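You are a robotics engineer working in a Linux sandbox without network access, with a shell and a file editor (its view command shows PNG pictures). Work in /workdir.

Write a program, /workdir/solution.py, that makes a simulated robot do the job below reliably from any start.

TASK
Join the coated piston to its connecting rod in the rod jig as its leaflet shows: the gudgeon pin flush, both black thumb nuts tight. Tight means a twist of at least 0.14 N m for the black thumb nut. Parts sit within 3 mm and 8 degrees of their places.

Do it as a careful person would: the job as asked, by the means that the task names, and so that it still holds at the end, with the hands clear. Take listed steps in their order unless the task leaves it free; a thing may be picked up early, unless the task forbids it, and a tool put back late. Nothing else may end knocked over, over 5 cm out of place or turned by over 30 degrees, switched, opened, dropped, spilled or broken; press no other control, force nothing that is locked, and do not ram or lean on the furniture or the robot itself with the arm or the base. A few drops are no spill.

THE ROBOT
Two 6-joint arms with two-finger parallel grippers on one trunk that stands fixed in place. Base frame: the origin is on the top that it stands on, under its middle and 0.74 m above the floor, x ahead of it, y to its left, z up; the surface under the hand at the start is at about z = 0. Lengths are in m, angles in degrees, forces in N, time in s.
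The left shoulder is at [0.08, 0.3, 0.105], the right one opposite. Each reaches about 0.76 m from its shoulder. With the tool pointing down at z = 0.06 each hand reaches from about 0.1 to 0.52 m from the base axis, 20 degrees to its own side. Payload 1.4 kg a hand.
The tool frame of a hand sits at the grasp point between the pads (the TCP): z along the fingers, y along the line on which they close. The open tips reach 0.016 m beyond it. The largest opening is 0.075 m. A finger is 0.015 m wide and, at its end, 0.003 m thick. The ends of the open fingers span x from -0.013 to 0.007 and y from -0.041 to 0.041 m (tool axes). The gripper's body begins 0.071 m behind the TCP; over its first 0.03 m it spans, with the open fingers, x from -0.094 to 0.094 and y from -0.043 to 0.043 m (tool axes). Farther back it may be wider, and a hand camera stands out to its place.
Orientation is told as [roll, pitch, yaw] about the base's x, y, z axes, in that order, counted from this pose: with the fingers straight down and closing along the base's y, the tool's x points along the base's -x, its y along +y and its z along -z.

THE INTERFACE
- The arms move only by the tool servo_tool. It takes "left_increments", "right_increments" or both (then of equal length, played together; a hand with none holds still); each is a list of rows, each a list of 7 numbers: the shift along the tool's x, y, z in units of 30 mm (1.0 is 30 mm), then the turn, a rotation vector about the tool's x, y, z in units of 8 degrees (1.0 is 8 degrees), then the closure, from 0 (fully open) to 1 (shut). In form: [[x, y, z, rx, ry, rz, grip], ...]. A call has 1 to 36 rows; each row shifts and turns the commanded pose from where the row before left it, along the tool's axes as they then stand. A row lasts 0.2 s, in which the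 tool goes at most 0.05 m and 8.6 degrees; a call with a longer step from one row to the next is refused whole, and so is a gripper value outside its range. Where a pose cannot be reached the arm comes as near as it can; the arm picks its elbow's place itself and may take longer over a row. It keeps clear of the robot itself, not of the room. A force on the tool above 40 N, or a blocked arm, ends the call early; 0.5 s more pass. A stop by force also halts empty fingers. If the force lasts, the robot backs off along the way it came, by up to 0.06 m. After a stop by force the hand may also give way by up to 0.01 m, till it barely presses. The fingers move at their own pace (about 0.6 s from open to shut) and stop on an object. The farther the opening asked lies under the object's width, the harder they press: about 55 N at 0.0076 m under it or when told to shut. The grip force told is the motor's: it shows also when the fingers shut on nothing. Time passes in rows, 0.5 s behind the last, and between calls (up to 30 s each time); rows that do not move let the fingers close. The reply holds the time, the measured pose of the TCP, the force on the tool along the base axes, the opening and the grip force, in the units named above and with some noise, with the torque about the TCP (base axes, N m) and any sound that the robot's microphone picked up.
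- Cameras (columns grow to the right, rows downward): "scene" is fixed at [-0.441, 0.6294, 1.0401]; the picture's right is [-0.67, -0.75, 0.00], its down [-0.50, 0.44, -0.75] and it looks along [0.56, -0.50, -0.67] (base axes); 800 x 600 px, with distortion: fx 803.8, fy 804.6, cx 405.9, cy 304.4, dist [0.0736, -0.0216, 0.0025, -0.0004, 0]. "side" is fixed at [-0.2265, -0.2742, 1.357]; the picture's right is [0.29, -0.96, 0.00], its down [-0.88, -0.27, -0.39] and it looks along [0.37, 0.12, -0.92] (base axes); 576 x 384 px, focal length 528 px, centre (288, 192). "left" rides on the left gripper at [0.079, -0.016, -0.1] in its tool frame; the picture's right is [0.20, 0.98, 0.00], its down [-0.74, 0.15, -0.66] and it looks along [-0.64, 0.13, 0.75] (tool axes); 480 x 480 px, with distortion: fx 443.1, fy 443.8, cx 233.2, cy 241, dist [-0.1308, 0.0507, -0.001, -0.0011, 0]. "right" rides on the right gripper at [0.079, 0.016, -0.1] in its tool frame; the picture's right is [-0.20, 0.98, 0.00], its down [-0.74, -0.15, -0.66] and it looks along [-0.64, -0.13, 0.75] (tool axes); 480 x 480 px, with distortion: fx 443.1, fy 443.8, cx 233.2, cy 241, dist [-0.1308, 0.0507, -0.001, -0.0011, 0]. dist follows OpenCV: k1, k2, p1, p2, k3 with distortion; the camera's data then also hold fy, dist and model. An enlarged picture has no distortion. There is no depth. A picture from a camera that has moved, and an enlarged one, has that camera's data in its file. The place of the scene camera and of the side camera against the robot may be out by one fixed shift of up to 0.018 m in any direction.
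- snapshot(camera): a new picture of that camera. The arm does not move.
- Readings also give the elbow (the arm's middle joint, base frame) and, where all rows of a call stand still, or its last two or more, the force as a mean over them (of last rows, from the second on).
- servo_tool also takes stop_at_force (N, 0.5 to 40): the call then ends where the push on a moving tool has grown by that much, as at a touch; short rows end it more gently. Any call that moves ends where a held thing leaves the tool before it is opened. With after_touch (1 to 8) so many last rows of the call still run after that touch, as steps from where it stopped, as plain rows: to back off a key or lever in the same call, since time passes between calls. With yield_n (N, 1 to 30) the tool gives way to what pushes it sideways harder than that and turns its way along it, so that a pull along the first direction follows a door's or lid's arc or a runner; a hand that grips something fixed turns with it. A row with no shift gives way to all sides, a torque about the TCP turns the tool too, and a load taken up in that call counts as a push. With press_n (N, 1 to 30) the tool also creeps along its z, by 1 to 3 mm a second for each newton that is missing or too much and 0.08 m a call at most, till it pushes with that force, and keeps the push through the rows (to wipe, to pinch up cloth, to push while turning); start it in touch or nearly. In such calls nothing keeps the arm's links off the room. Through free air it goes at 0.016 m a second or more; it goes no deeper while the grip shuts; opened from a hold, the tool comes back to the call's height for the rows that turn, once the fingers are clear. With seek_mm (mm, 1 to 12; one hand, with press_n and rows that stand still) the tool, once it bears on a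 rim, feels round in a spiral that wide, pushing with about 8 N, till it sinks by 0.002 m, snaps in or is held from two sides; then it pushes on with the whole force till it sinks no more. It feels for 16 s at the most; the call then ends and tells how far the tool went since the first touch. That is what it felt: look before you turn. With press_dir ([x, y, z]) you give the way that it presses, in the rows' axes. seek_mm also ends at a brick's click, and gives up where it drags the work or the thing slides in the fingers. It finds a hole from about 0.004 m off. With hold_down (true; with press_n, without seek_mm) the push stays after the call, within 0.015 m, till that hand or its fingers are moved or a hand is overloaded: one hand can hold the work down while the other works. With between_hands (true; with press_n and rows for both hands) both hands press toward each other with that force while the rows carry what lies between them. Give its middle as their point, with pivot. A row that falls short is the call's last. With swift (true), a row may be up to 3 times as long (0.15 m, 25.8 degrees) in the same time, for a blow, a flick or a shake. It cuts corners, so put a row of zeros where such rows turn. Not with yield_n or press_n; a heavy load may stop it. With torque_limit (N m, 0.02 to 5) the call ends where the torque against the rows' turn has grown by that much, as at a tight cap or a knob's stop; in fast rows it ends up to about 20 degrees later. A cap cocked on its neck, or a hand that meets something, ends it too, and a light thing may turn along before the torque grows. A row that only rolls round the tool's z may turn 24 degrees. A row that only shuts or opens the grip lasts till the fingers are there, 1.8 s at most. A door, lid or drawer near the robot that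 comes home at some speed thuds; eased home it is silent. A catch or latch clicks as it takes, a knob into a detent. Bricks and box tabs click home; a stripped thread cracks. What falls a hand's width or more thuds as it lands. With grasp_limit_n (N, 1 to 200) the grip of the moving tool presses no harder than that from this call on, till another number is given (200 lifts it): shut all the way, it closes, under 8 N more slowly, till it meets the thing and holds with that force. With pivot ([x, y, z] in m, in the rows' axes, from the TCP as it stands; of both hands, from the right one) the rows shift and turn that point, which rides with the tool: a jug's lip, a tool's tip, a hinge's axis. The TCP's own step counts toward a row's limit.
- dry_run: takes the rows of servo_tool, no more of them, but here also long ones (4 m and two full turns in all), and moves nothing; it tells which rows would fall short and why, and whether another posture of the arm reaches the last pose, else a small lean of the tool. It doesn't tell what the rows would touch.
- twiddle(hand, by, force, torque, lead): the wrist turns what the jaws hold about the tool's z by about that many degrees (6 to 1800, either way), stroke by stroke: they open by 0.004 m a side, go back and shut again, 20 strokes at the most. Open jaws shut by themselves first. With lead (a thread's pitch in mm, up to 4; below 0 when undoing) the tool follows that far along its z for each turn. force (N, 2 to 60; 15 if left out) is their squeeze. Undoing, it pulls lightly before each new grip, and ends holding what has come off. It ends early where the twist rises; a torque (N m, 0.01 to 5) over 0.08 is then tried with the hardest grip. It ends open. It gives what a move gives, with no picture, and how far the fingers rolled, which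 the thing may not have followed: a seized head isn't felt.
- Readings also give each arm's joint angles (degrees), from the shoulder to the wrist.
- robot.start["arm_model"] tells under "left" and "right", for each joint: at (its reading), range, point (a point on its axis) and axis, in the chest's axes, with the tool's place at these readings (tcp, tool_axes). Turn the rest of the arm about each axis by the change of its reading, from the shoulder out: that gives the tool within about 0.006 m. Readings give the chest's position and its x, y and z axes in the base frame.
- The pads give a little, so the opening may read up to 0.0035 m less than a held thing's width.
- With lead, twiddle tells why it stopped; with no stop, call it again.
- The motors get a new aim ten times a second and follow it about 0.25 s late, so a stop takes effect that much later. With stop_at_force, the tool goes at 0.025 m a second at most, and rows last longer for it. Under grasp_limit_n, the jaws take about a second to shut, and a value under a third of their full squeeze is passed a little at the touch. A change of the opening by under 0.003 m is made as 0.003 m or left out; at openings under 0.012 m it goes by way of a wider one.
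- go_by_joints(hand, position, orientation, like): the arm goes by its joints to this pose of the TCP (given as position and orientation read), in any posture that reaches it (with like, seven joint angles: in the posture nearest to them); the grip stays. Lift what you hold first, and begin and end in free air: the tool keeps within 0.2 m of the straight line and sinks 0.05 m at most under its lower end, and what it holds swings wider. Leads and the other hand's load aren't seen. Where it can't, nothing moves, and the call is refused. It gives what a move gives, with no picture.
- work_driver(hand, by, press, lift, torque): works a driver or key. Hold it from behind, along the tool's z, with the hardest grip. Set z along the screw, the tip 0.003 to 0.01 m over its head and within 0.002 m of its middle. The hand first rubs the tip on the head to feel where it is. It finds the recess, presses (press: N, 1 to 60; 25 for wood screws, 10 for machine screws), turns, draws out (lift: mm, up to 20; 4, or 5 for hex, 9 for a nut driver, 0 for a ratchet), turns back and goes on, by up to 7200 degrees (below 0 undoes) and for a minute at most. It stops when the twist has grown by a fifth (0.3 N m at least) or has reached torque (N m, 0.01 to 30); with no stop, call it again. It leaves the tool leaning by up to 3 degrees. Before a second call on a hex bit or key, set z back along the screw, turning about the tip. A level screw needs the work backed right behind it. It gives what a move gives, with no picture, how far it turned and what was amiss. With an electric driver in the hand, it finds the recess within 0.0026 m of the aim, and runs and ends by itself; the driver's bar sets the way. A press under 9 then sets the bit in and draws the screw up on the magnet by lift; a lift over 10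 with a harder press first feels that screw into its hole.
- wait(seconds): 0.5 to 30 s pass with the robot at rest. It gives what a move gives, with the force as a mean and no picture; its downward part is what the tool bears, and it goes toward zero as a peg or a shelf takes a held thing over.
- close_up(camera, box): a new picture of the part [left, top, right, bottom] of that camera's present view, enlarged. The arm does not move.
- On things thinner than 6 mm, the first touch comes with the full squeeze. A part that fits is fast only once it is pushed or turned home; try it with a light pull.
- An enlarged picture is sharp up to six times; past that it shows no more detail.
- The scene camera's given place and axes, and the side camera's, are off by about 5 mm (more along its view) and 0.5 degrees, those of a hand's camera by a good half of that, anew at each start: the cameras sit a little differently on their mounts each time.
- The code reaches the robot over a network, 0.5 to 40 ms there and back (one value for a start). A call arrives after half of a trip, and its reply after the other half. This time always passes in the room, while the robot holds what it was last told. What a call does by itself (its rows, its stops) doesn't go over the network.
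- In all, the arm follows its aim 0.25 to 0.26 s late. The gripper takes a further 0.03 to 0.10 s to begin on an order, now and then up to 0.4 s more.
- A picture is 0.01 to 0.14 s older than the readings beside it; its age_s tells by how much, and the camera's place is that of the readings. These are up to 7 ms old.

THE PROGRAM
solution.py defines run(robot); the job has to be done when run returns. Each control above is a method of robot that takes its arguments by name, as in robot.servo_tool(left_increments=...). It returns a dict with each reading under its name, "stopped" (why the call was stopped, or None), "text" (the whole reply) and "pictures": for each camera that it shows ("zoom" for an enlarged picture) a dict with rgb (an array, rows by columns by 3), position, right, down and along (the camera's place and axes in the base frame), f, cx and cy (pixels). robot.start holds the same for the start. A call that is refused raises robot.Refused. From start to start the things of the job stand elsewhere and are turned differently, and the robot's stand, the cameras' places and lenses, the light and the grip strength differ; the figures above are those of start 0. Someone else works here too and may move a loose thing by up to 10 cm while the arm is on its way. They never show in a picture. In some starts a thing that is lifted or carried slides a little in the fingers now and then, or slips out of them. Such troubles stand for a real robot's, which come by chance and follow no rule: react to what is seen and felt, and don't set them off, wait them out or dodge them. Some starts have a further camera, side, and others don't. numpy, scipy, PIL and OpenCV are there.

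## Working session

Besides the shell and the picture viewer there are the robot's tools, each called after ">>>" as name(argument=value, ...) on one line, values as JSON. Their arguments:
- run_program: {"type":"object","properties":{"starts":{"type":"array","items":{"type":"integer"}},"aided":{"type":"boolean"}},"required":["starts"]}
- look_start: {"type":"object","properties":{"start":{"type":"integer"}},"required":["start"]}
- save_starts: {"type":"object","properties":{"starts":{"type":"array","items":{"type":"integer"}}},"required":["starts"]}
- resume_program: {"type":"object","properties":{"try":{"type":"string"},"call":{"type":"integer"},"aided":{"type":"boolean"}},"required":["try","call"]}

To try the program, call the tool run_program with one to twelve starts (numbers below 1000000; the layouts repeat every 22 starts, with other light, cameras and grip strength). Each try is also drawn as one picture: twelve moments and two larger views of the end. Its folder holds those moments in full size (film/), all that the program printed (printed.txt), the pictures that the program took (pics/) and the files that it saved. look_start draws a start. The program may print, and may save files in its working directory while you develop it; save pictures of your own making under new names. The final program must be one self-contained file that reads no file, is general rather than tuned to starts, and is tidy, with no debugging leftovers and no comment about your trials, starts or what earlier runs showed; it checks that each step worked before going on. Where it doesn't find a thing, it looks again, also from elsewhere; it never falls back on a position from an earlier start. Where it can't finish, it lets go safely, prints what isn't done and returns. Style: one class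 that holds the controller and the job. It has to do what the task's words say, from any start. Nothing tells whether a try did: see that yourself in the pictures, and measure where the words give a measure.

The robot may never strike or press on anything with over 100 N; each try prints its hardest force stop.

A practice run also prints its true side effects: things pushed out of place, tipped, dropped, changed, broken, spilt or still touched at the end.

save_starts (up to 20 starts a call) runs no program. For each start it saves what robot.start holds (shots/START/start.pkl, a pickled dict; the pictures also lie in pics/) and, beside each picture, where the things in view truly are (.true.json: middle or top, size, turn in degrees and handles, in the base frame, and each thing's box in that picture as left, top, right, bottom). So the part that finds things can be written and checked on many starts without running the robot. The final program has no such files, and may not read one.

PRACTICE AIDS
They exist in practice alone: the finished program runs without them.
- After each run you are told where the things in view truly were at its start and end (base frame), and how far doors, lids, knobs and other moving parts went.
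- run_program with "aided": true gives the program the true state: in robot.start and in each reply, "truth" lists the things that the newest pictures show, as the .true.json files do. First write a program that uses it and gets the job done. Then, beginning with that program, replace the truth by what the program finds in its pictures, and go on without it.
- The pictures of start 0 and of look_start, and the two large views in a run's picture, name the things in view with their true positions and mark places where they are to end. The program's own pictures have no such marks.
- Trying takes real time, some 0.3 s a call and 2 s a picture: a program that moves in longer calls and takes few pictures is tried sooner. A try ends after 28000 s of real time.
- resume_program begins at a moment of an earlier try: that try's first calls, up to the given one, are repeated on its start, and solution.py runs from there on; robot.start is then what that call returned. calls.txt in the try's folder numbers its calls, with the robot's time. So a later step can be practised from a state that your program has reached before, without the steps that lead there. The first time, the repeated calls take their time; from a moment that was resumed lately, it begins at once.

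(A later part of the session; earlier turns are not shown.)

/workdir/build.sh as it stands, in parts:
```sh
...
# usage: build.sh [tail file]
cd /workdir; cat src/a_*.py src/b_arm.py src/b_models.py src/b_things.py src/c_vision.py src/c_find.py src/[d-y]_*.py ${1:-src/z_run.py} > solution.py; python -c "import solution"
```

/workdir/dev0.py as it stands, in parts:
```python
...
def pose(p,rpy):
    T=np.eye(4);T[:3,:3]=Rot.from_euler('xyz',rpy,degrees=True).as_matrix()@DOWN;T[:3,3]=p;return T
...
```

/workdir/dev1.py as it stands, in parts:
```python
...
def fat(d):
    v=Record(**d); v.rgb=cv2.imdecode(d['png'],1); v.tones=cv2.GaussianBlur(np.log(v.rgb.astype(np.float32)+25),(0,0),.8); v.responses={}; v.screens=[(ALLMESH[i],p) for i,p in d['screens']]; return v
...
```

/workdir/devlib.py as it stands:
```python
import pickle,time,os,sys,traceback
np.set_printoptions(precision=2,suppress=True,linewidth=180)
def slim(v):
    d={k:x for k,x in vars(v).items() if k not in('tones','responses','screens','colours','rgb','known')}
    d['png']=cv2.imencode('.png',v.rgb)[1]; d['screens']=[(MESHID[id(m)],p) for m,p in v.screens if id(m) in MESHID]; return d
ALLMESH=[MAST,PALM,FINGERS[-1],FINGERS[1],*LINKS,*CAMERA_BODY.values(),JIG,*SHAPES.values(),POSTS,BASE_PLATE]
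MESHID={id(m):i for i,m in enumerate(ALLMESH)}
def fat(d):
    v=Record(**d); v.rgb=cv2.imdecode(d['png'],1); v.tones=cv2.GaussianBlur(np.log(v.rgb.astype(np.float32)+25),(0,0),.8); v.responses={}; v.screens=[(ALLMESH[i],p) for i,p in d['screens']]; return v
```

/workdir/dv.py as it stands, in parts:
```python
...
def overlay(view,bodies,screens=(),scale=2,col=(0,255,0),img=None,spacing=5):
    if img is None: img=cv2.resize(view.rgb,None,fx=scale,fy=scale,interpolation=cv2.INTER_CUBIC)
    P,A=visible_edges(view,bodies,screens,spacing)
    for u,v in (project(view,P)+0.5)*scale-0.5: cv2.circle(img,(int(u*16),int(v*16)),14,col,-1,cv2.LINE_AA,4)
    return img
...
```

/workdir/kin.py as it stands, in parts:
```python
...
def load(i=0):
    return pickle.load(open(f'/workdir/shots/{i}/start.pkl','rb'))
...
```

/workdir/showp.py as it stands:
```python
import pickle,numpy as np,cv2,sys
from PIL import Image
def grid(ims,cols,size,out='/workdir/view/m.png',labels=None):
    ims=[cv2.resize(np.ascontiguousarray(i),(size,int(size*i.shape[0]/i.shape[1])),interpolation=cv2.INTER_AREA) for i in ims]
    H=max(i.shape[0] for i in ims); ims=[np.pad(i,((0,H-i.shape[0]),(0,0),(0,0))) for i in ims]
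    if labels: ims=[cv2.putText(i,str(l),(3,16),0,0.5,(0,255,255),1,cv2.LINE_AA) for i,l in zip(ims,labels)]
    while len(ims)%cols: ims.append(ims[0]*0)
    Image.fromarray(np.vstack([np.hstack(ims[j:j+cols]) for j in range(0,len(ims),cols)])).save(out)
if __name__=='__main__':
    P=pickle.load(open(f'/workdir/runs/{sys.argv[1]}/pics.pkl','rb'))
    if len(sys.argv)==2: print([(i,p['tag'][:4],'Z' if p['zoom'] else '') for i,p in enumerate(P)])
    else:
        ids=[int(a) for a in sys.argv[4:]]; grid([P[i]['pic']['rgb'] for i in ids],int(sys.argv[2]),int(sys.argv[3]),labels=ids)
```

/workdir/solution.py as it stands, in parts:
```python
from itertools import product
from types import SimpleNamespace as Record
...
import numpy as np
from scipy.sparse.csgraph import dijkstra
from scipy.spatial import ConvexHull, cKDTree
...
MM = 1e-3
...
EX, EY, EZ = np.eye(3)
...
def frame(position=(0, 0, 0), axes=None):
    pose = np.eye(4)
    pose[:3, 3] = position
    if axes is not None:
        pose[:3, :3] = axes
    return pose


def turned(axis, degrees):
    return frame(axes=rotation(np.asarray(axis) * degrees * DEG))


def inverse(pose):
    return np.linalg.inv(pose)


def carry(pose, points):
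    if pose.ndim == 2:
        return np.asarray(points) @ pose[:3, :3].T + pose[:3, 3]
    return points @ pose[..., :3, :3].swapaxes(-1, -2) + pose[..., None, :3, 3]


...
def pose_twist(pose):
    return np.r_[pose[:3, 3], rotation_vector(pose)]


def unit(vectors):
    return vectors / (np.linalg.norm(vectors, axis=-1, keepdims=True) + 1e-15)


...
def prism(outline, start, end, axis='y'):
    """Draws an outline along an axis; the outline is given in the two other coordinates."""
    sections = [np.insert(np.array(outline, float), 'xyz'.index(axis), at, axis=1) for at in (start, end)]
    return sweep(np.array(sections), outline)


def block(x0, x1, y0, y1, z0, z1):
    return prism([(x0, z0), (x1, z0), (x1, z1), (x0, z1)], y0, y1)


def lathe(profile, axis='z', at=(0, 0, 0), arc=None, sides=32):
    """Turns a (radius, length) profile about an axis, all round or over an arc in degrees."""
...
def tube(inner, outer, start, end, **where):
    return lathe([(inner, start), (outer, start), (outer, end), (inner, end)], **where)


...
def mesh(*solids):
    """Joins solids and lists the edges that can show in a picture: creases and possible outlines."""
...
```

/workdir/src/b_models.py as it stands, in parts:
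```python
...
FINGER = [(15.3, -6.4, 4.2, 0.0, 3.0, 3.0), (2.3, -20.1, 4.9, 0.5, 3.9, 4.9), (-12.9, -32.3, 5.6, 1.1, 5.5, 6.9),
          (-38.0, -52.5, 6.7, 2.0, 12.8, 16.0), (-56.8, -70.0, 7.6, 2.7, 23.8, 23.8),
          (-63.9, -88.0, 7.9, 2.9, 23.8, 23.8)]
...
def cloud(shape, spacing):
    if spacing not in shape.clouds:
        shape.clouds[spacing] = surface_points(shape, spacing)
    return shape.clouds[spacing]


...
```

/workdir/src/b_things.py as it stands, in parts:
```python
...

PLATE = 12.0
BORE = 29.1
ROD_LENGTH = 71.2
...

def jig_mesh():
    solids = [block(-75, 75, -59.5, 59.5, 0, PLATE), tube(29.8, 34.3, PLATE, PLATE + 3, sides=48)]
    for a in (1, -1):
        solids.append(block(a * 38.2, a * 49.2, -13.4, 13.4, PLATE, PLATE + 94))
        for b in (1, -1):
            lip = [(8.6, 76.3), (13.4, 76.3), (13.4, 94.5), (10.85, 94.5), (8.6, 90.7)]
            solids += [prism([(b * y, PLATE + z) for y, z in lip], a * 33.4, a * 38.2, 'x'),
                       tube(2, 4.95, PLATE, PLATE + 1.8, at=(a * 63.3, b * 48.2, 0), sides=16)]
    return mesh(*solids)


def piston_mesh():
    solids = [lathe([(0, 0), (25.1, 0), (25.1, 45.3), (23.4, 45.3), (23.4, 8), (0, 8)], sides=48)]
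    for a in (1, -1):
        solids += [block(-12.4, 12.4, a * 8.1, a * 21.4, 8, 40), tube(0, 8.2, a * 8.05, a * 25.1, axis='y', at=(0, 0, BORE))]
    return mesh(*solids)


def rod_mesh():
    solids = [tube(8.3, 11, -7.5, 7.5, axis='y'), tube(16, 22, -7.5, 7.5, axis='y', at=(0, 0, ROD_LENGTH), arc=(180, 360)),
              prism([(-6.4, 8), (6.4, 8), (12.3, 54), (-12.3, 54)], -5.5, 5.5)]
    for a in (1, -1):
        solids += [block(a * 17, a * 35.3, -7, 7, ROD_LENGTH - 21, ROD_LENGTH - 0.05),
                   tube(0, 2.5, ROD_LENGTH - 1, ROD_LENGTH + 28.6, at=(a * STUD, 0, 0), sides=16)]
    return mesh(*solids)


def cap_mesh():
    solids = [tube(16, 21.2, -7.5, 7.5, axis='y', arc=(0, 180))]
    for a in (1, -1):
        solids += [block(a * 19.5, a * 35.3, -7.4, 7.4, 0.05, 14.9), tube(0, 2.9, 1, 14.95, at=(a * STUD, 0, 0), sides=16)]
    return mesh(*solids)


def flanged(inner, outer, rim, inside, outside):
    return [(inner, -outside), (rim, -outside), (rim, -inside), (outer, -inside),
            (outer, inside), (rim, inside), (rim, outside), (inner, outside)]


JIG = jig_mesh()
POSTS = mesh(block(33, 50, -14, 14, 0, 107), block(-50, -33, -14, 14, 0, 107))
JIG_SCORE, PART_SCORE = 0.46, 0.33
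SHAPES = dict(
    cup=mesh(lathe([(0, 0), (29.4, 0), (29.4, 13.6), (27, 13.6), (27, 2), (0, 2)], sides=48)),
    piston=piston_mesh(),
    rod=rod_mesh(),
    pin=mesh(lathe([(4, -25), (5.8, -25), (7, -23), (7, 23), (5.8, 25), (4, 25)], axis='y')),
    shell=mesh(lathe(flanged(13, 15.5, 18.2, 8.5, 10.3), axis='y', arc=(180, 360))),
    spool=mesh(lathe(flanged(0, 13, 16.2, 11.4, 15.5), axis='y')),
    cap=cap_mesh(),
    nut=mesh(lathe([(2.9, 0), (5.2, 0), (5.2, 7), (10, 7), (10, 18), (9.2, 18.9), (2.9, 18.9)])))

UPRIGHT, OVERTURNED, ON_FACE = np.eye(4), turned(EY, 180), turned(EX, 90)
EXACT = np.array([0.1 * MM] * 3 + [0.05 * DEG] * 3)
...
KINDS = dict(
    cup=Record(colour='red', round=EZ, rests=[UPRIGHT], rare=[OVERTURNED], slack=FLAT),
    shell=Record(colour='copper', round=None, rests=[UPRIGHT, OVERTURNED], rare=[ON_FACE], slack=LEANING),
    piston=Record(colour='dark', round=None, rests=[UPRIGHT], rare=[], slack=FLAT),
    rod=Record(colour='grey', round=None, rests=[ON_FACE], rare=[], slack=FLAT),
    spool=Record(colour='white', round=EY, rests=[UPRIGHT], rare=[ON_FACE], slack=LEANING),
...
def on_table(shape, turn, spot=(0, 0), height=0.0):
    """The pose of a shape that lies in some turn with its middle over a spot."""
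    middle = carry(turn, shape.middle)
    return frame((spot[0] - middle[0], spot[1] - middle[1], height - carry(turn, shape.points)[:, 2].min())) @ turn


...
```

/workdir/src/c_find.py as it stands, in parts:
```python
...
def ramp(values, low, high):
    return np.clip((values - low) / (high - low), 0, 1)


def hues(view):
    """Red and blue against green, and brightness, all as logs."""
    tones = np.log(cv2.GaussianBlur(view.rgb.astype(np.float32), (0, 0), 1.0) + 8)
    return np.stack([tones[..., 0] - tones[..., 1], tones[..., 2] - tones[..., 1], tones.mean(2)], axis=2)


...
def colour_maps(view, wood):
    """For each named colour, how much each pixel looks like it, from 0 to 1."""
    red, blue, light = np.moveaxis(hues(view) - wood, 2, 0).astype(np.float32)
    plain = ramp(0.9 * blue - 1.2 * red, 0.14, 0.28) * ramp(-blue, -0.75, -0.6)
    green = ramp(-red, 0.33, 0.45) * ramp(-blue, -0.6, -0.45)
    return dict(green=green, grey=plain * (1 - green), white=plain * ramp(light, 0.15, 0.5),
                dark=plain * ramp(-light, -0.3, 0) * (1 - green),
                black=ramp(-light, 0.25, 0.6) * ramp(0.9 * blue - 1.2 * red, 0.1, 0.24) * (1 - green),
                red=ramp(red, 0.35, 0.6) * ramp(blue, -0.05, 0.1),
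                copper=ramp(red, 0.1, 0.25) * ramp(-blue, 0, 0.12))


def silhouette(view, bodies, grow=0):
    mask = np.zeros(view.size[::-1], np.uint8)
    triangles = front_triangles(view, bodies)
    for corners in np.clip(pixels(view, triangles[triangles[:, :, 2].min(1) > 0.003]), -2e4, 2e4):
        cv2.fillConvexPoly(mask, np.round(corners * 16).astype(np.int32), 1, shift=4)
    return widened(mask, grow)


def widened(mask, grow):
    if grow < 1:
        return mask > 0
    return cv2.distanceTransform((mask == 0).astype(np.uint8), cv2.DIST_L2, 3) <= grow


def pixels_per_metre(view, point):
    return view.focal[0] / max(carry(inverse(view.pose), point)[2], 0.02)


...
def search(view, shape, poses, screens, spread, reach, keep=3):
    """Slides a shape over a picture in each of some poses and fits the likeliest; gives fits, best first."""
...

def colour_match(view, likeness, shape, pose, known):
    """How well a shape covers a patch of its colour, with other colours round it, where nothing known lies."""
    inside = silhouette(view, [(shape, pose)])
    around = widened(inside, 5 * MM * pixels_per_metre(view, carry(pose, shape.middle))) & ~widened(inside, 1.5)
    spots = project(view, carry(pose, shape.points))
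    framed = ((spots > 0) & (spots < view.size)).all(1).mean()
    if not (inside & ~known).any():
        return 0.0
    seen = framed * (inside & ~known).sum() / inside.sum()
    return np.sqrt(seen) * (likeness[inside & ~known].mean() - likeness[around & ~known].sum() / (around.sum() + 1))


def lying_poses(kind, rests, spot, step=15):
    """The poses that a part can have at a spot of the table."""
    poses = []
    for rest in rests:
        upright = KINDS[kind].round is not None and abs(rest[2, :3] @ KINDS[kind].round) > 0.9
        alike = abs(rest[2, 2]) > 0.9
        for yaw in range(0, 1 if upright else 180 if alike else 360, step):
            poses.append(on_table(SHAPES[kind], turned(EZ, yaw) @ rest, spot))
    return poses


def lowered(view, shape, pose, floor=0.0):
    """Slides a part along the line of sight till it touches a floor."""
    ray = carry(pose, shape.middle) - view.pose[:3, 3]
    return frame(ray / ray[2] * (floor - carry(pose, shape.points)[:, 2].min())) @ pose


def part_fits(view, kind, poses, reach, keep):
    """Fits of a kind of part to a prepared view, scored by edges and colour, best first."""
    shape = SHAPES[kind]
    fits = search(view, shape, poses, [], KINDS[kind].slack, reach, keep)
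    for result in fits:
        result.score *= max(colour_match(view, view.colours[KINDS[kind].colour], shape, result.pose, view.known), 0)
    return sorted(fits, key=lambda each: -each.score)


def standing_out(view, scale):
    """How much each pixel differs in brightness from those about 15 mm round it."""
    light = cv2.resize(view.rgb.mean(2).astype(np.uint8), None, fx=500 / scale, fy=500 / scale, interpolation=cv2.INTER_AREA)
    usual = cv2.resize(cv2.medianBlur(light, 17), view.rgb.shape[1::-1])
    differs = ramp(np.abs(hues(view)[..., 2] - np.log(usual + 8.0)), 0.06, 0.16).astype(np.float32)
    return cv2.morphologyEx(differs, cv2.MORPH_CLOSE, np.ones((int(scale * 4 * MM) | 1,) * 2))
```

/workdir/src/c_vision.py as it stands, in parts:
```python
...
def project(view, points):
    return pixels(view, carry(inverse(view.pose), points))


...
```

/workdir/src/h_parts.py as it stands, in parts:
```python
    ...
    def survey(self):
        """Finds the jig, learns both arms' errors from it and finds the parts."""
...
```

View /workdir/start0/pics/000_scene.png

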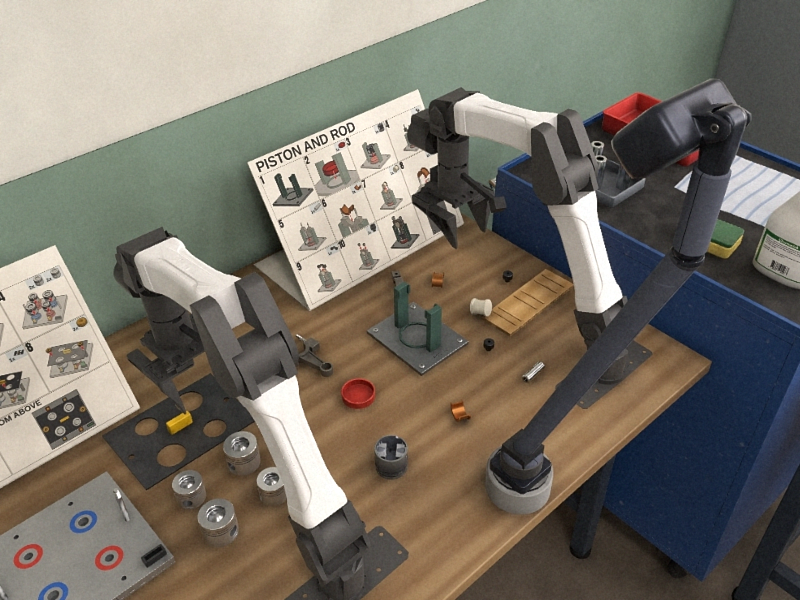

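```bash
cd /workdir && nproc && free -g | head -2 && python - <<'E'
import re
s=open('src/b_things.py').read()
a=s.index('PLATE = 12.0'); b=s.index('def jig_mesh')
s=s[:a]+'''PLATE, CUP_FLOOR, BORE, ROD_LENGTH, CAP_BLOCK = 12.0, 2.1, 30.0, 75.0, 16.0
STUD, STUD_LENGTH = 28.45, 29.8


'''+s[b:]
a=s.index('def piston_mesh'); b=s.index('def flanged')
s=s[:a]+'''def piston_mesh():
    profile = [(0, 0), (26, 0), (26, 19.1), (26, 19.4), (26, 42), (26, 42.3), (26, 46.9), (24.2, 46.9), (24.2, 44),
               (21.2, 42), (21.2, 8), (0, 8)]
    points, faces = lathe(profile, sides=48)
    flat = np.isin(np.arange(len(points)) % len(profile), (3, 4))
    points[flat, 1] = np.clip(points[flat, 1], -24 * MM, 24 * MM)
    solids = [(points, faces)]
    for a in (1, -1):
        solids += [block(-12.85, 12.85, a * 8.45, a * 20, 8, 41.4), tube(0, 8.5, a * 8.4, a * 24.05, axis='y', at=(0, 0, BORE))]
    return mesh(*solids)


def rod_mesh():
    solids = [tube(8.7, 11.8, -7.55, 7.55, axis='y'), prism([(-6, 10), (6, 10), (11.3, 54), (-11.3, 54)], -1, 1),
              tube(16.9, 23.4, -7.9, 7.9, axis='y', at=(0, 0, ROD_LENGTH), arc=(180, 360))]
    for a in (1, -1):
        solids += [prism([(a * 6.95, 9), (a * 12.3, 54), (a * 9.4, 54), (a * 4.2, 10)], -5.7, 5.7),
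                   block(a * 18, a * 37.5, -7.3, 7.3, ROD_LENGTH - 22.2, ROD_LENGTH - 0.05),
                   tube(0, 2.4, ROD_LENGTH - 1, ROD_LENGTH + STUD_LENGTH, at=(a * STUD, 0, 0), sides=16)]
    return mesh(*solids)


def cap_mesh():
    solids = [tube(17.1, 22.7, -7.95, 7.95, axis='y', arc=(0, 180))]
    for a in (1, -1):
        solids += [block(a * 20.8, a * 37.5, -7.8, 7.8, 0.05, CAP_BLOCK),
                   tube(0, 3.1, 1, CAP_BLOCK + 0.05, at=(a * STUD, 0, 0), sides=16)]
    return mesh(*solids)


'''+s[b:]
a=s.index('SHAPES = dict('); b=s.index('UPRIGHT, OVERTURNED')
s=s[:a]+'''SHAPES = dict(
    cup=mesh(lathe([(0, 0), (29.6, 0), (29.6, 13.7), (27.1, 13.7), (27.1, CUP_FLOOR), (0, CUP_FLOOR)], sides=48)),
    piston=piston_mesh(),
    rod=rod_mesh(),
    pin=mesh(lathe([(4.6, -25), (6.85, -25), (8.05, -23.3), (8.05, 23.3), (6.85, 25), (4.6, 25)], axis='y')),
    shell=mesh(lathe(flanged(14, 16.75, 19.85, 8.5, 10.6), axis='y', arc=(180, 360))),
    spool=mesh(lathe(flanged(0, 13.8, 16.35, 11.35, 15.5), axis='y')),
    cap=cap_mesh(),
    nut=mesh(lathe([(2.9, 0), (5.1, 0), (5.1, 8.8), (10.1, 8.8), (10.1, 18.8), (9.25, 19.9), (2.9, 19.9)])))

'''+s[b:]
open('src/b_things.py','w').write(s)
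E
cat > t21.py <<'E'
from dv import *
# rescoring of saved zooms with the present models; saves features
out=[]
for f in sorted(glob.glob('runs/013_*/survey.pkl')):
    D=pickle.load(open(f,'rb')); n=f.split('start')[1].split('/')[0]
    for kind,s,T,d in D['zooms']:
        v=fat(d); sh=SHAPES[kind]; mid=carry(T,sh.middle)
        t=time.time()
        r=search(v,sh,[T]+lying_poses(kind,KINDS[kind].rests,mid),[],KINDS[kind].slack,0.01,3)[0]
        out.append(dict(n=n,kind=kind,old=s,edge=r.score,count=r.count,pose=r.pose,d=d,wood=D['wood'][v.camera],jig=D['jig'],t=time.time()-t))
pickle.dump(out,open('z13.pkl','wb'))
for k in SHAPES: print(k,' '.join('%.2f/%.2f'%(o['edge'],o['old']) for o in sorted(out,key=lambda o:-o['edge']) if o['kind']==k), 'time %.2f'%np.mean([o['t'] for o in out if o['kind']==k]))
E
OMP_NUM_THREADS=1 python t21.py
```

```text
2
               total        used        free      shared  buff/cache   available
Mem:               3           0           3           0           0           3
cup 0.75/0.61 0.75/0.72 0.74/0.65 0.74/0.36 0.73/0.61 0.73/0.60 0.72/0.60 0.71/0.56 0.70/0.62 0.70/0.28 0.70/0.31 0.70/0.31 0.69/0.54 0.67/0.31 time 0.03
piston 0.63/0.43 0.58/0.50 0.57/0.48 0.56/0.40 0.56/0.43 0.55/0.46 0.52/0.44 0.52/0.51 0.52/0.40 0.51/0.23 0.51/0.36 0.51/0.32 0.50/0.30 0.49/0.20 0.46/0.27 time 0.12
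rod 0.68/0.41 0.68/0.39 0.67/0.43 0.66/0.48 0.65/0.36 0.65/0.51 0.64/0.56 0.64/0.55 0.62/0.55 0.59/0.42 time 0.08
pin 0.75/0.10 0.73/0.27 0.71/0.45 0.66/0.23 0.66/0.12 0.65/0.36 0.65/0.25 0.65/0.16 0.65/0.17 0.65/0.23 0.64/0.23 0.64/0.20 0.64/0.31 0.64/0.17 0.63/0.39 0.62/0.18 0.62/0.26 0.62/0.22 0.62/0.23 0.62/0.31 0.62/0.47 0.62/0.17 0.61/0.20 0.60/0.32 0.60/0.23 0.58/0.16 0.58/0.41 0.58/0.27 0.57/0.28 0.57/0.28 0.56/0.30 0.56/0.21 0.56/0.22 0.53/0.24 0.53/0.29 0.53/0.35 0.52/0.30 0.51/0.26 0.49/0.30 0.48/0.27 0.44/0.18 0.42/0.28 0.42/0.17 0.42/0.23 0.41/0.17 0.41/0.24 0.40/0.28 0.39/0.19 0.38/0.18 0.37/0.12 0.36/0.39 0.35/0.16 0.35/0.30 0.35/0.12 0.35/0.35 0.34/0.23 0.34/0.17 0.33/0.16 0.33/0.29 0.33/0.23 0.33/0.32 0.33/0.29 0.32/0.17 0.32/0.14 0.31/0.16 0.31/0.15 0.31/0.28 0.31/0.29 0.31/0.29 0.31/0.09 0.31/0.14 0.30/0.18 0.30/0.21 0.30/0.17 0.30/0.38 0.30/0.22 0.29/0.17 0.29/0.28 0.29/0.32 0.29/0.19 0.28/0.16 0.28/0.13 0.28/0.19 0.28/0.19 0.28/0.13 0.27/0.19 0.27/0.23 0.27/0.16 0.27/0.20 0.26/0.22 0.26/0.21 0.26/0.23 0.26/0.15 0.26/0.19 0.25/0.20 0.25/0.26 0.25/0.20 0.25/0.21 0.25/0.19 0.25/0.18 0.25/0.19 0.24/0.07 0.23/0.11 0.23/0.13 0.23/0.14 0.22/0.14 0.22/0.17 0.22/0.19 0.22/0.08 0.21/0.15 0.21/0.16 0.21/0.18 0.20/0.13 0.20/0.16 0.19/0.16 time 0.05
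shell 0.82/0.39 0.81/0.48 0.78/0.31 0.78/0.31 0.77/0.41 0.77/0.31 0.77/0.41 0.77/0.30 0.77/0.30 0.77/0.57 0.77/0.59 0.76/0.38 0.76/0.35 0.76/0.34 0.75/0.53 0.74/0.55 0.74/0.54 0.73/0.37 0.73/0.46 0.72/0.51 0.70/0.43 0.69/0.38 0.68/0.44 0.62/0.26 0.58/0.36 0.57/0.43 0.31/0.17 0.30/0.14 time 0.07
spool 0.86/0.47 0.83/0.63 0.78/0.27 0.77/0.26 0.77/0.25 0.76/0.26 0.76/0.30 0.76/0.28 0.76/0.27 0.75/0.52 0.75/0.41 0.75/0.26 0.74/0.18 0.74/0.24 0.73/0.39 0.73/0.45 0.73/0.24 0.71/0.33 0.71/0.32 0.70/0.37 0.70/0.35 0.69/0.53 0.69/0.18 0.69/0.25 0.69/0.20 0.68/0.28 time 0.05
cap 0.70/0.60 0.68/0.48 0.66/0.58 0.66/0.50 0.65/0.42 0.64/0.24 0.64/0.40 0.64/0.48 0.63/0.53 0.63/0.57 0.63/0.32 0.62/0.46 0.43/0.17 time 0.05
nut 0.80/0.32 0.80/0.32 0.80/0.27 0.79/0.26 0.79/0.31 0.79/0.29 0.79/0.22 0.79/0.23 0.79/0.23 0.79/0.32 0.79/0.21 0.79/0.12 0.78/0.24 0.78/0.30 0.78/0.30 0.78/0.12 0.77/0.30 0.77/0.21 0.77/0.42 0.77/0.13 0.77/0.08 0.77/0.32 0.77/0.29 0.77/0.27 0.77/0.37 0.77/0.26 0.77/0.30 0.77/0.29 0.77/0.28 0.77/0.24 0.76/0.63 0.76/0.24 0.76/0.29 0.76/0.21 0.76/0.28 0.76/0.26 0.75/0.40 0.75/0.20 0.75/0.33 0.75/0.29 0.75/0.29 0.75/0.25 0.75/0.33 0.75/0.30 0.75/0.41 0.75/0.44 0.75/0.21 0.75/0.35 0.74/0.11 0.74/0.10 0.74/0.28 0.74/0.17 0.73/0.46 0.73/0.24 0.72/0.29 0.72/0.41 0.72/0.32 0.71/0.32 0.71/0.38 0.71/0.25 0.70/0.40 0.70/0.39 0.70/0.49 0.70/0.43 0.70/0.33 0.70/0.16 0.69/0.30 0.69/0.55 0.69/0.15 0.68/0.24 0.68/0.50 0.67/0.43 0.67/0.33 0.67/0.33 0.64/0.25 0.56/0.24 0.32/0.16 0.19/0.07 0.19/0.09 0.12/0.04 time 0.03
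```

```bash
cd /workdir && cat > t22.py <<'E'
from dv import *
Z=pickle.load(open('z13.pkl','rb'))
S=sorted([o for o in Z if o['kind']=='pin' and o['edge']>.35],key=lambda o:-o['edge'])
ims=[overlay(fat(o['d']),[(SHAPES['pin'],o['pose'])],scale=1,spacing=12) for o in S[:50]]
grid(ims,10,150,labels=['%s %.2f %d'%(o['n'],o['edge'],o['count']) for o in S[:50]])
E
python t22.py
```

```text
(no output)
```

View /workdir/view/m.png

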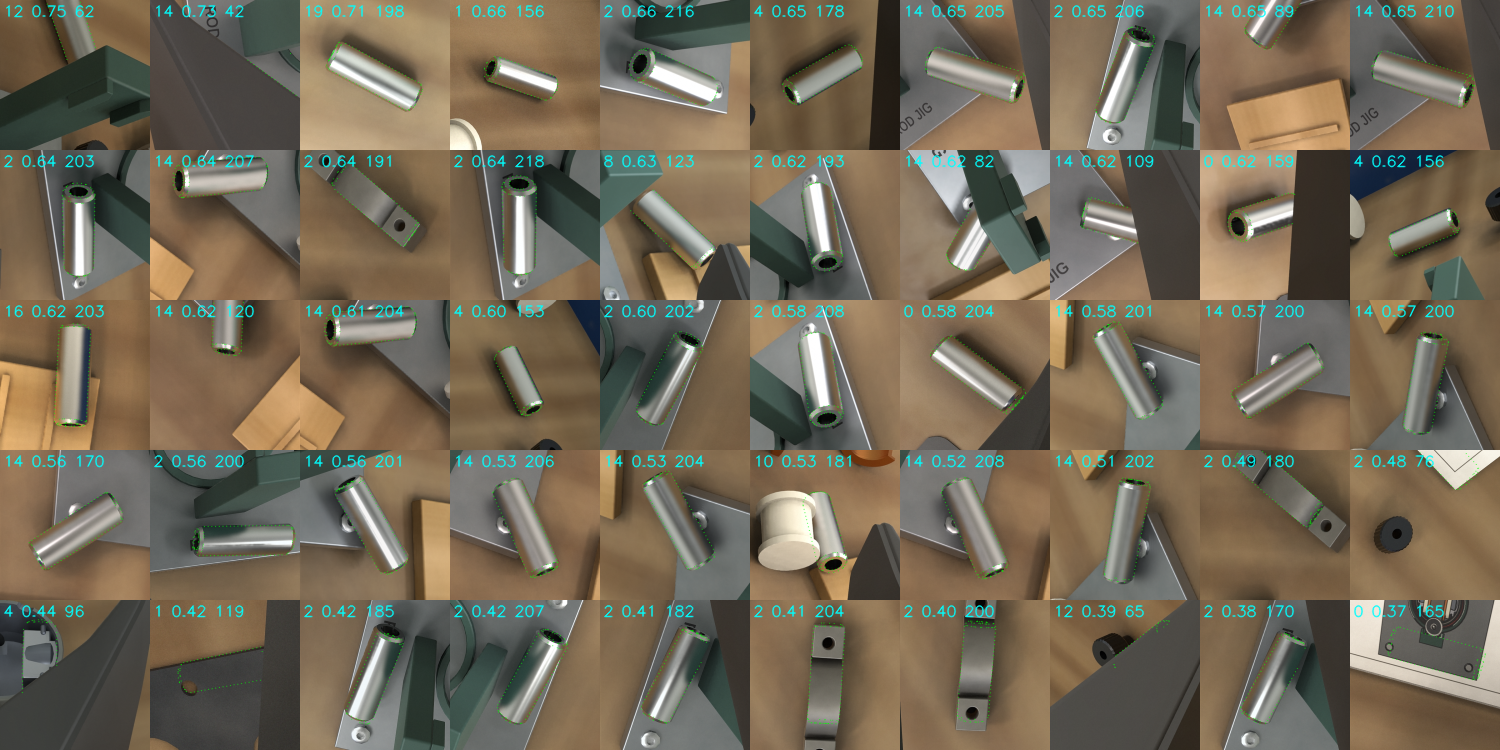

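```bash
cd /workdir && cat > t23.py <<'E'
from dv import *
Z=pickle.load(open('z13.pkl','rb'))
F={}
for o in Z:
    if o['edge']<.48: continue
    v=fat(o['d']); sh=SHAPES[o['kind']]; T=o['pose']
    ins=silhouette(v,[(sh,T)])&~silhouette(v,v.screens,3)
    if ins.sum()<500: continue
    r,b,l=(hues(v)-o['wood'])[ins].T
    F.setdefault(o['kind'],[]).append([int(o['n']),*np.percentile(l,[25,50,85]),np.median(r),np.median(b),np.median(.9*b-1.2*r)])
for k,f in F.items():
    f=np.array(f); print(k,len(f)); print('  min',f.min(0)[1:].round(2),'\n  med',np.median(f,0)[1:].round(2),'\n  max',f.max(0)[1:].round(2))
f=np.array(F['pin']); print(f[np.argsort(f[:,3])][:6].round(2))
E
python t23.py
```

```text
cup 14
  min [-1.37 -1.12 -0.32  0.57  0.09 -0.99] 
  med [-0.49 -0.29 -0.06  0.76  0.17 -0.77] 
  max [-0.29 -0.09  0.07  0.89  0.21 -0.5 ]
shell 26
  min [-0.98 -0.84 -0.52  0.21 -0.46 -0.9 ] 
  med [-0.68 -0.22  0.13  0.28 -0.31 -0.6 ] 
  max [-0.32  0.11  0.77  0.4  -0.24 -0.47]
rod 10
  min [-0.95 -0.41 -0.14 -0.16  0.2   0.34] 
  med [-0.41 -0.17 -0.04 -0.15  0.21  0.37] 
  max [-0.25  0.04  0.16 -0.14  0.21  0.39]
spool 26
  min [-0.11  0.07  0.54 -0.25  0.15  0.29] 
  med [ 0.19  0.4   0.69 -0.17  0.19  0.38] 
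  max [ 0.81  0.84  0.98 -0.13  0.37  0.63]
cap 12
  min [-0.8  -0.43 -0.13 -0.17  0.16  0.26] 
  med [-0.45 -0.15  0.1  -0.15  0.2   0.37] 
  max [-0.12  0.18  0.27 -0.1   0.22  0.4 ]
pin 40
  min [-0.52 -0.14  0.1  -0.24  0.22  0.4 ] 
  med [-0.06  0.32  0.67 -0.21  0.25  0.48] 
  max [ 0.72  0.75  1.01 -0.17  0.29  0.54]
nut 76
  min [-1.66 -1.31 -0.92 -0.23  0.09  0.12] 
  med [-1.23 -0.91 -0.53 -0.08  0.16  0.24] 
  max [-0.48 -0.26 -0.23 -0.04  0.34  0.58]
piston 14
  min [-0.94 -0.64 -0.01 -0.23  0.31  0.54] 
  med [-0.7  -0.29  0.26 -0.22  0.32  0.56] 
  max [-0.26 -0.07  0.46 -0.21  0.34  0.59]
[[ 2.   -0.21 -0.07  0.1  -0.17  0.22  0.4 ]
 [ 2.   -0.11 -0.02  0.14 -0.17  0.22  0.4 ]
 [12.   -0.48 -0.03  0.17 -0.2   0.26  0.48]
 [14.   -0.37 -0.03  0.26 -0.21  0.25  0.48]
 [14.    0.11  0.23  0.29 -0.24  0.28  0.54]
 [14.   -0.26 -0.03  0.3  -0.21  0.26  0.48]]
```

```bash
cd /workdir
python - <<'E'
s=open('/workdir/src/a_geom.py').read()
s=s.replace("from scipy.sparse.csgraph","from scipy.linalg import block_diag\nfrom scipy.sparse.csgraph")
s=s.replace('''def unit(vectors):''','''def twist_effects(pose, point):
    """How a point moves and turns in the room for a twist in the axes of a pose."""
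    axes = pose[:3, :3].T
    return np.r_[np.c_[axes, 0 * axes], np.c_[np.cross(axes, point - pose[:3, 3]), axes]].T


def gap_at(point, pose, goal):
    """The shift of a point, and the turn, that take a pose to a goal."""
    return pose_twist(frame(-point) @ goal @ inverse(pose) @ frame(point))


def axes_along(z):
    x = unit(np.cross(np.eye(3)[np.argmin(np.abs(z))], z))
    return np.c_[x, np.cross(unit(z), x), unit(z)]


def unit(vectors):''')
open('/workdir/src/a_geom.py','w').write(s)

s=open('/workdir/src/c_find.py').read()
a=s.index("    plain = ramp(0.9"); b=s.index("def silhouette")
s=s[:a]+'''    green = ramp(-red, 0.33, 0.45) * ramp(-blue, -0.6, -0.45)
    coolness = (0.9 * blue - 1.2 * red) * ramp(-blue, -0.75, -0.6) * (1 - green)
    grey = ramp(coolness, 0.14, 0.28)
    return dict(green=green, grey=grey, white=grey * ramp(light, -0.15, 0.3),
                black=ramp(-light, 0.15, 0.5) * ramp(coolness, 0.05, 0.16),
                red=ramp(red, 0.35, 0.6) * ramp(blue, -0.05, 0.1), copper=ramp(red, 0.1, 0.25) * ramp(-blue, 0, 0.12))


'''+s[b:]
a=s.index("def colour_match"); b=s.index("def lying_poses")
s=s[:a]+'''def colour_match(view, likeness, shape, pose, known):
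    """Of a shape in a view: the share that shows, how much it has a colour, and how much its surroundings have."""
    inside = silhouette(view, [(shape, pose)])
    around = widened(inside, 5 * MM * pixels_per_metre(view, carry(pose, shape.middle))) & ~widened(inside, 1.5)
    spots = project(view, carry(pose, shape.points))
    framed = ((spots > 0) & (spots < view.size)).all(1).mean()
    shown = inside & ~known
    return (framed * shown.sum() / (inside.sum() + 1), likeness[shown].sum() / (shown.sum() + 1),
            likeness[around & ~known].sum() / (around.sum() + 1))


'''+s[b:]
a=s.index("def part_fits"); b=s.index("def standing_out")
s=s[:a]+'''def part_fit(view, kind, poses, reach, keep):
    """The best fit of a kind of part to a prepared view, with how much of it shows and how its colour agrees."""
    shape, likeness = SHAPES[kind], view.colours[KINDS[kind].colour]
    fits = search(view, shape, poses, [], KINDS[kind].slack, reach, keep)
    for result in fits:
        result.shown, result.colour, around = colour_match(view, likeness, shape, result.pose, view.known)
        result.kind, result.merit = kind, result.score * np.sqrt(result.shown) * (result.colour - around + 0.3)
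    return max(fits, key=lambda each: each.merit)


'''+s[b:]
open('/workdir/src/c_find.py','w').write(s)
E
cat > src/b_things_tail.txt <<'E'
E
rm src/b_things_tail.txt; grep -n "" src/b_things.py | sed -n 68,100p
```

```text
68:UPRIGHT, OVERTURNED, ON_FACE = np.eye(4), turned(EY, 180), turned(EX, 90)
69:EXACT = np.array([0.1 * MM] * 3 + [0.05 * DEG] * 3)
70:FLAT, LEANING = np.array([0.01, 0.01, 0.01, 0.03, 0.03, 0.2]), np.array([0.01, 0.01, 0.01, 0.2, 0.2, 0.2])
71:
72:# A part's colour, the axis that it is round about, the turns that it usually and rarely lies in, and how flat.
73:KINDS = dict(
74:    cup=Record(colour='red', round=EZ, rests=[UPRIGHT], rare=[OVERTURNED], slack=FLAT),
75:    shell=Record(colour='copper', round=None, rests=[UPRIGHT, OVERTURNED], rare=[ON_FACE], slack=LEANING),
76:    piston=Record(colour='dark', round=None, rests=[UPRIGHT], rare=[], slack=FLAT),
77:    rod=Record(colour='grey', round=None, rests=[ON_FACE], rare=[], slack=FLAT),
78:    spool=Record(colour='white', round=EY, rests=[UPRIGHT], rare=[ON_FACE], slack=LEANING),
79:    cap=Record(colour='grey', round=None, rests=[UPRIGHT], rare=[ON_FACE], slack=FLAT),
80:    pin=Record(colour='grey', round=EY, rests=[UPRIGHT], rare=[ON_FACE], slack=LEANING),
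81:    nut=Record(colour='black', round=EZ, rests=[UPRIGHT], rare=[OVERTURNED, ON_FACE], slack=LEANING))
82:PARTS = ('cup', 'shell', 'shell', 'piston', 'rod', 'spool', 'cap', 'pin', 'nut', 'nut')
83:
84:
85:def on_table(shape, turn, spot=(0, 0), height=0.0):
86:    """The pose of a shape that lies in some turn with its middle over a spot."""
87:    middle = carry(turn, shape.middle)
88:    return frame((spot[0] - middle[0], spot[1] - middle[1], height - carry(turn, shape.points)[:, 2].min())) @ turn
89:
90:
91:# What else stands on the bench: the leaflet and the tray, and in the jig's axes the trolley, the wall and other work.
92:LEAFLET = mesh(prism([(0, 0), (148, 260), (150, 260), (2, 0)], -208, 208))
93:TRAY = mesh(block(-35.5, 35.5, -101.5, 101.5, 0, 7))
94:FURNITURE = mesh(block(-400, 380, -600, -348, -20, 130), block(370, 380, -600, 750, 0, 600),
95:                 block(-130, 175, 345, 600, 0, 50), prism([(175, 0), (370, 0), (323, 260)], 350, 750))
96:LEAFLET_ZONE = mesh(prism([(175, 0), (370, 0), (323, 260)], -350, 350))
97:WORK_AREA = mesh(block(-280, 230, -345, 335, 0, 45))
```

```bash
cd /workdir && cp -r src src_ctx2 && python - <<'E'
s=open('src/b_things.py').read()
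a=s.index("UPRIGHT, OVERTURNED"); b=s.index("def on_table")
s=s[:a]+'''UPRIGHT, OVERTURNED, ON_FACE = np.eye(4), turned(EY, 180), turned(EX, 90)
FLAT, LEANING = np.array([0.01, 0.01, 0.01, 0.03, 0.03, 0.2]), np.array([0.01, 0.01, 0.01, 0.2, 0.2, 0.2])

# The turns that leave a part the same.
TWO_WAYS = np.array([UPRIGHT, turned(EZ, 180)])
ROUND_Z = np.array([turned(EZ, angle) for angle in range(0, 360, 15)])
ROUND_Y = np.array([way @ turned(EY, angle) for way in TWO_WAYS for angle in range(0, 360, 10)])

# For each kind of part: its colour, its symmetry, the turns that it usually and rarely lies in, how flat it lies,
# the squeeze that it is held with (N) and where it can be held: a point (mm) and the line on which the fingers close.
KINDS = dict(
    cup=Record(colour='red', alike=ROUND_Z, rests=[UPRIGHT], rare=[OVERTURNED], slack=FLAT, squeeze=10,
               grips=[((0, 0, 11), EY)]),
    piston=Record(colour='grey', alike=TWO_WAYS, rests=[UPRIGHT], rare=[], slack=FLAT, squeeze=30,
                  grips=[((0, 0, 42), (x, 1, 0)) for x in (-0.6, 0, 0.6)]),
    rod=Record(colour='grey', alike=TWO_WAYS, rests=[ON_FACE], rare=[], slack=FLAT, squeeze=50,
               grips=[((0, 0, z), EX) for z in (36, 42)]),
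    pin=Record(colour='white', alike=ROUND_Y, rests=[UPRIGHT], rare=[ON_FACE], slack=LEANING, squeeze=40,
               grips=[((0, 18, 0), EX)]),
    shell=Record(colour='copper', alike=TWO_WAYS, rests=[UPRIGHT, OVERTURNED], rare=[ON_FACE], slack=LEANING, squeeze=14,
                 grips=[((x, 0, -np.sqrt(17 ** 2 - x ** 2)), EY) for x in (-15, -8, 0, 8, 15)]),
    spool=Record(colour='white', alike=ROUND_Y, rests=[UPRIGHT], rare=[ON_FACE], slack=LEANING, squeeze=14,
                 grips=[((0, 0, 0), EY)]),
    cap=Record(colour='grey', alike=TWO_WAYS, rests=[UPRIGHT], rare=[ON_FACE], slack=FLAT, squeeze=35,
               grips=[((0, 0, 21), EY)]),
    nut=Record(colour='black', alike=ROUND_Z, rests=[UPRIGHT], rare=[OVERTURNED, ON_FACE], slack=LEANING, squeeze=20,
               grips=[((0, 0, 15), EY)]))
PARTS = ('cup', 'piston', 'rod', 'shell', 'shell', 'spool', 'cap', 'pin', 'nut', 'nut')


def step(name, kind, mate, place, way=EZ, run=0, gates=(), drop=0):
    return Record(name=name, kind=kind, mate=mate, place=place, way=way, run=run * MM, gates=np.array(gates) * MM,
                  drop=drop * MM)


def above(height, aside=0):
    return frame((aside * MM, 0, height * MM))


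# The leaflet's steps. A part's place is given in the axes of its mate. It comes in along a way (the run, mm), is lined
# up at the gates (mm short of its place), where it meets a close fit, and is let go the drop (mm) short of its place.
STEPS = [step('cup', 'cup', 'jig', above(PLATE), run=102, gates=[4.5]),
         step('piston', 'piston', 'cup', above(CUP_FLOOR), run=100, gates=[13.5]),
         step('rod', 'rod', 'piston', above(BORE), run=60, gates=[25, 11.5]),
         step('gudgeon pin', 'pin', 'piston', above(BORE), way=EY, run=65, gates=[51], drop=20),
         step('lower shell', 'shell', 'rod', above(ROD_LENGTH), run=56, gates=[12]),
         step('journal', 'spool', 'lower shell', UPRIGHT, run=52, gates=[10]),
         step('upper shell', 'shell', 'journal', OVERTURNED, run=38, gates=[10], drop=3),
         step('cap', 'cap', 'rod', above(ROD_LENGTH), run=42, gates=[31.5, 12], drop=4),
         step('near nut', 'nut', 'rod', above(ROD_LENGTH + CAP_BLOCK, -STUD), run=22, gates=[15.5]),
         step('far nut', 'nut', 'rod', above(ROD_LENGTH + CAP_BLOCK, STUD), run=22, gates=[15.5])]


'''+s[b:]
s=s.replace('''# What else stands''','''def pad_contact(shape, tool):
    """How fingers close on a shape: its width, how far the pads overlap it and how long they touch it; or None."""
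    x, y, z = carry(inverse(tool), cloud(shape, 1.2 * MM)).T
    depth, back, front = (np.array(FINGER)[::-1, :3] * MM).T
    inside = np.min([x - np.interp(z, depth, back), np.interp(z, depth, front) - x, depth[-1] - z], axis=0)
    near = inside > -2 * MM
    if not near.any() or z.min() < -0.055:
        return None
    half = np.abs(y[near]).max()
    sides = [(inside > 0) & (z > -10 * MM) & (side * y > half - 0.4 * MM) for side in (1, -1)]
    if not all(side.any() for side in sides):
        return None
    return (2 * half, min(inside[side].max() for side in sides),
            min(np.hypot(np.ptp(x[side]), np.ptp(z[side])) for side in sides))


@cache
def grasps(kind):
    """The ways to hold a kind of part: the tool's poses in its axes, the widths and how good each hold is."""
    found = []
    for (point, line), side in product(KINDS[kind].grips, (1, -1)):
        y = side * unit(np.array(line, float))
        level = frame(np.array(point) * MM, np.c_[np.cross(y, -EZ), y, -EZ])
        for tilt, bite, back in product(range(0, 360, 10), (3, 4.5, 6, 9, 13), (0, 3)):
            tool = level @ turned(EY, tilt) @ frame((back * MM, 0, (bite - FINGER[0][0]) * MM))
            contact = pad_contact(SHAPES[kind], tool)
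            if contact and contact[1] > 2.5 * MM:
                found.append((tool, contact[0], min(contact[1] / MM, 5) + 0.2 * min(contact[2] / MM, 12)))
    return Record(**dict(zip(('tools', 'widths', 'merits'), map(np.array, zip(*found)))))


# What else stands''')
open('src/b_things.py','w').write(s)
s=open('src/a_geom.py').read()
s=s.replace("from itertools","from functools import cache\nfrom itertools")
open('src/a_geom.py','w').write(s)
s=open('src/c_find.py').read()
a=s.index("def lying_poses"); b=s.index("def lowered")
s=s[:a]+'''def lying_poses(kind, rests, spot):
    """The poses, unlike each other, that a part can have at a spot of the table."""
    turns = []
    for rest, yaw in product(rests, ROUND_Z):
        if not any(np.allclose(nearest_alike(kind, yaw @ rest, turn), turn) for turn in turns):
            turns.append(yaw @ rest)
    return [on_table(SHAPES[kind], turn, spot) for turn in turns]


'''+s[b:]
s=s.replace('''def lying_poses(kind, rests, spot):
    """The poses, unlike each other, that a part can have at a spot of the table."""
    turns = []
    for rest, yaw in product(rests, ROUND_Z):
        if not any(np.allclose(nearest_alike(kind, yaw @ rest, turn), turn) for turn in turns):
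            turns.append(yaw @ rest)
    return [on_table(SHAPES[kind], turn, spot) for turn in turns]
''','''def lying_poses(kind, rests, spot):
    """The poses, unlike each other, that a part can have at a spot of the table."""
    poses = []
    for rest in rests:
        spins = np.isclose((rest @ KINDS[kind].alike @ inverse(rest))[:, 2, 2], 1).sum()
        poses += [on_table(SHAPES[kind], turned(EZ, yaw) @ rest, spot) for yaw in range(0, 360 // spins, 15)]
    return poses
''')
open('src/c_find.py','w').write(s)
E
cat > t24.py <<'E'
from dv import *
for k in KINDS:
    t=time.time(); g=grasps(k); print(k,len(g.tools),np.unique((g.widths*1e3).round()),g.merits.max().round(1),'%.1fs'%(time.time()-t), [len(lying_poses(k,[r],(0,0))) for r in KINDS[k].rests+KINDS[k].rare])
E
OMP_NUM_THREADS=1 python t24.py
```

```text
cup 720 [59.] 7.4 0.2s [1, 1]
piston 2160 [52.] 7.4 1.3s [12]
rod 496 [22. 23. 24. 75.] 7.4 0.5s [24]
pin 720 [16.] 7.4 0.1s [12, 1]
shell 3600 [21.] 7.4 0.5s [12, 12, 24]
spool 720 [31.] 7.4 0.1s [12, 1]
cap 720 [16.] 7.4 0.2s [12, 24]
nut 720 [20.] 7.4 0.1s [1, 1, 24]
```

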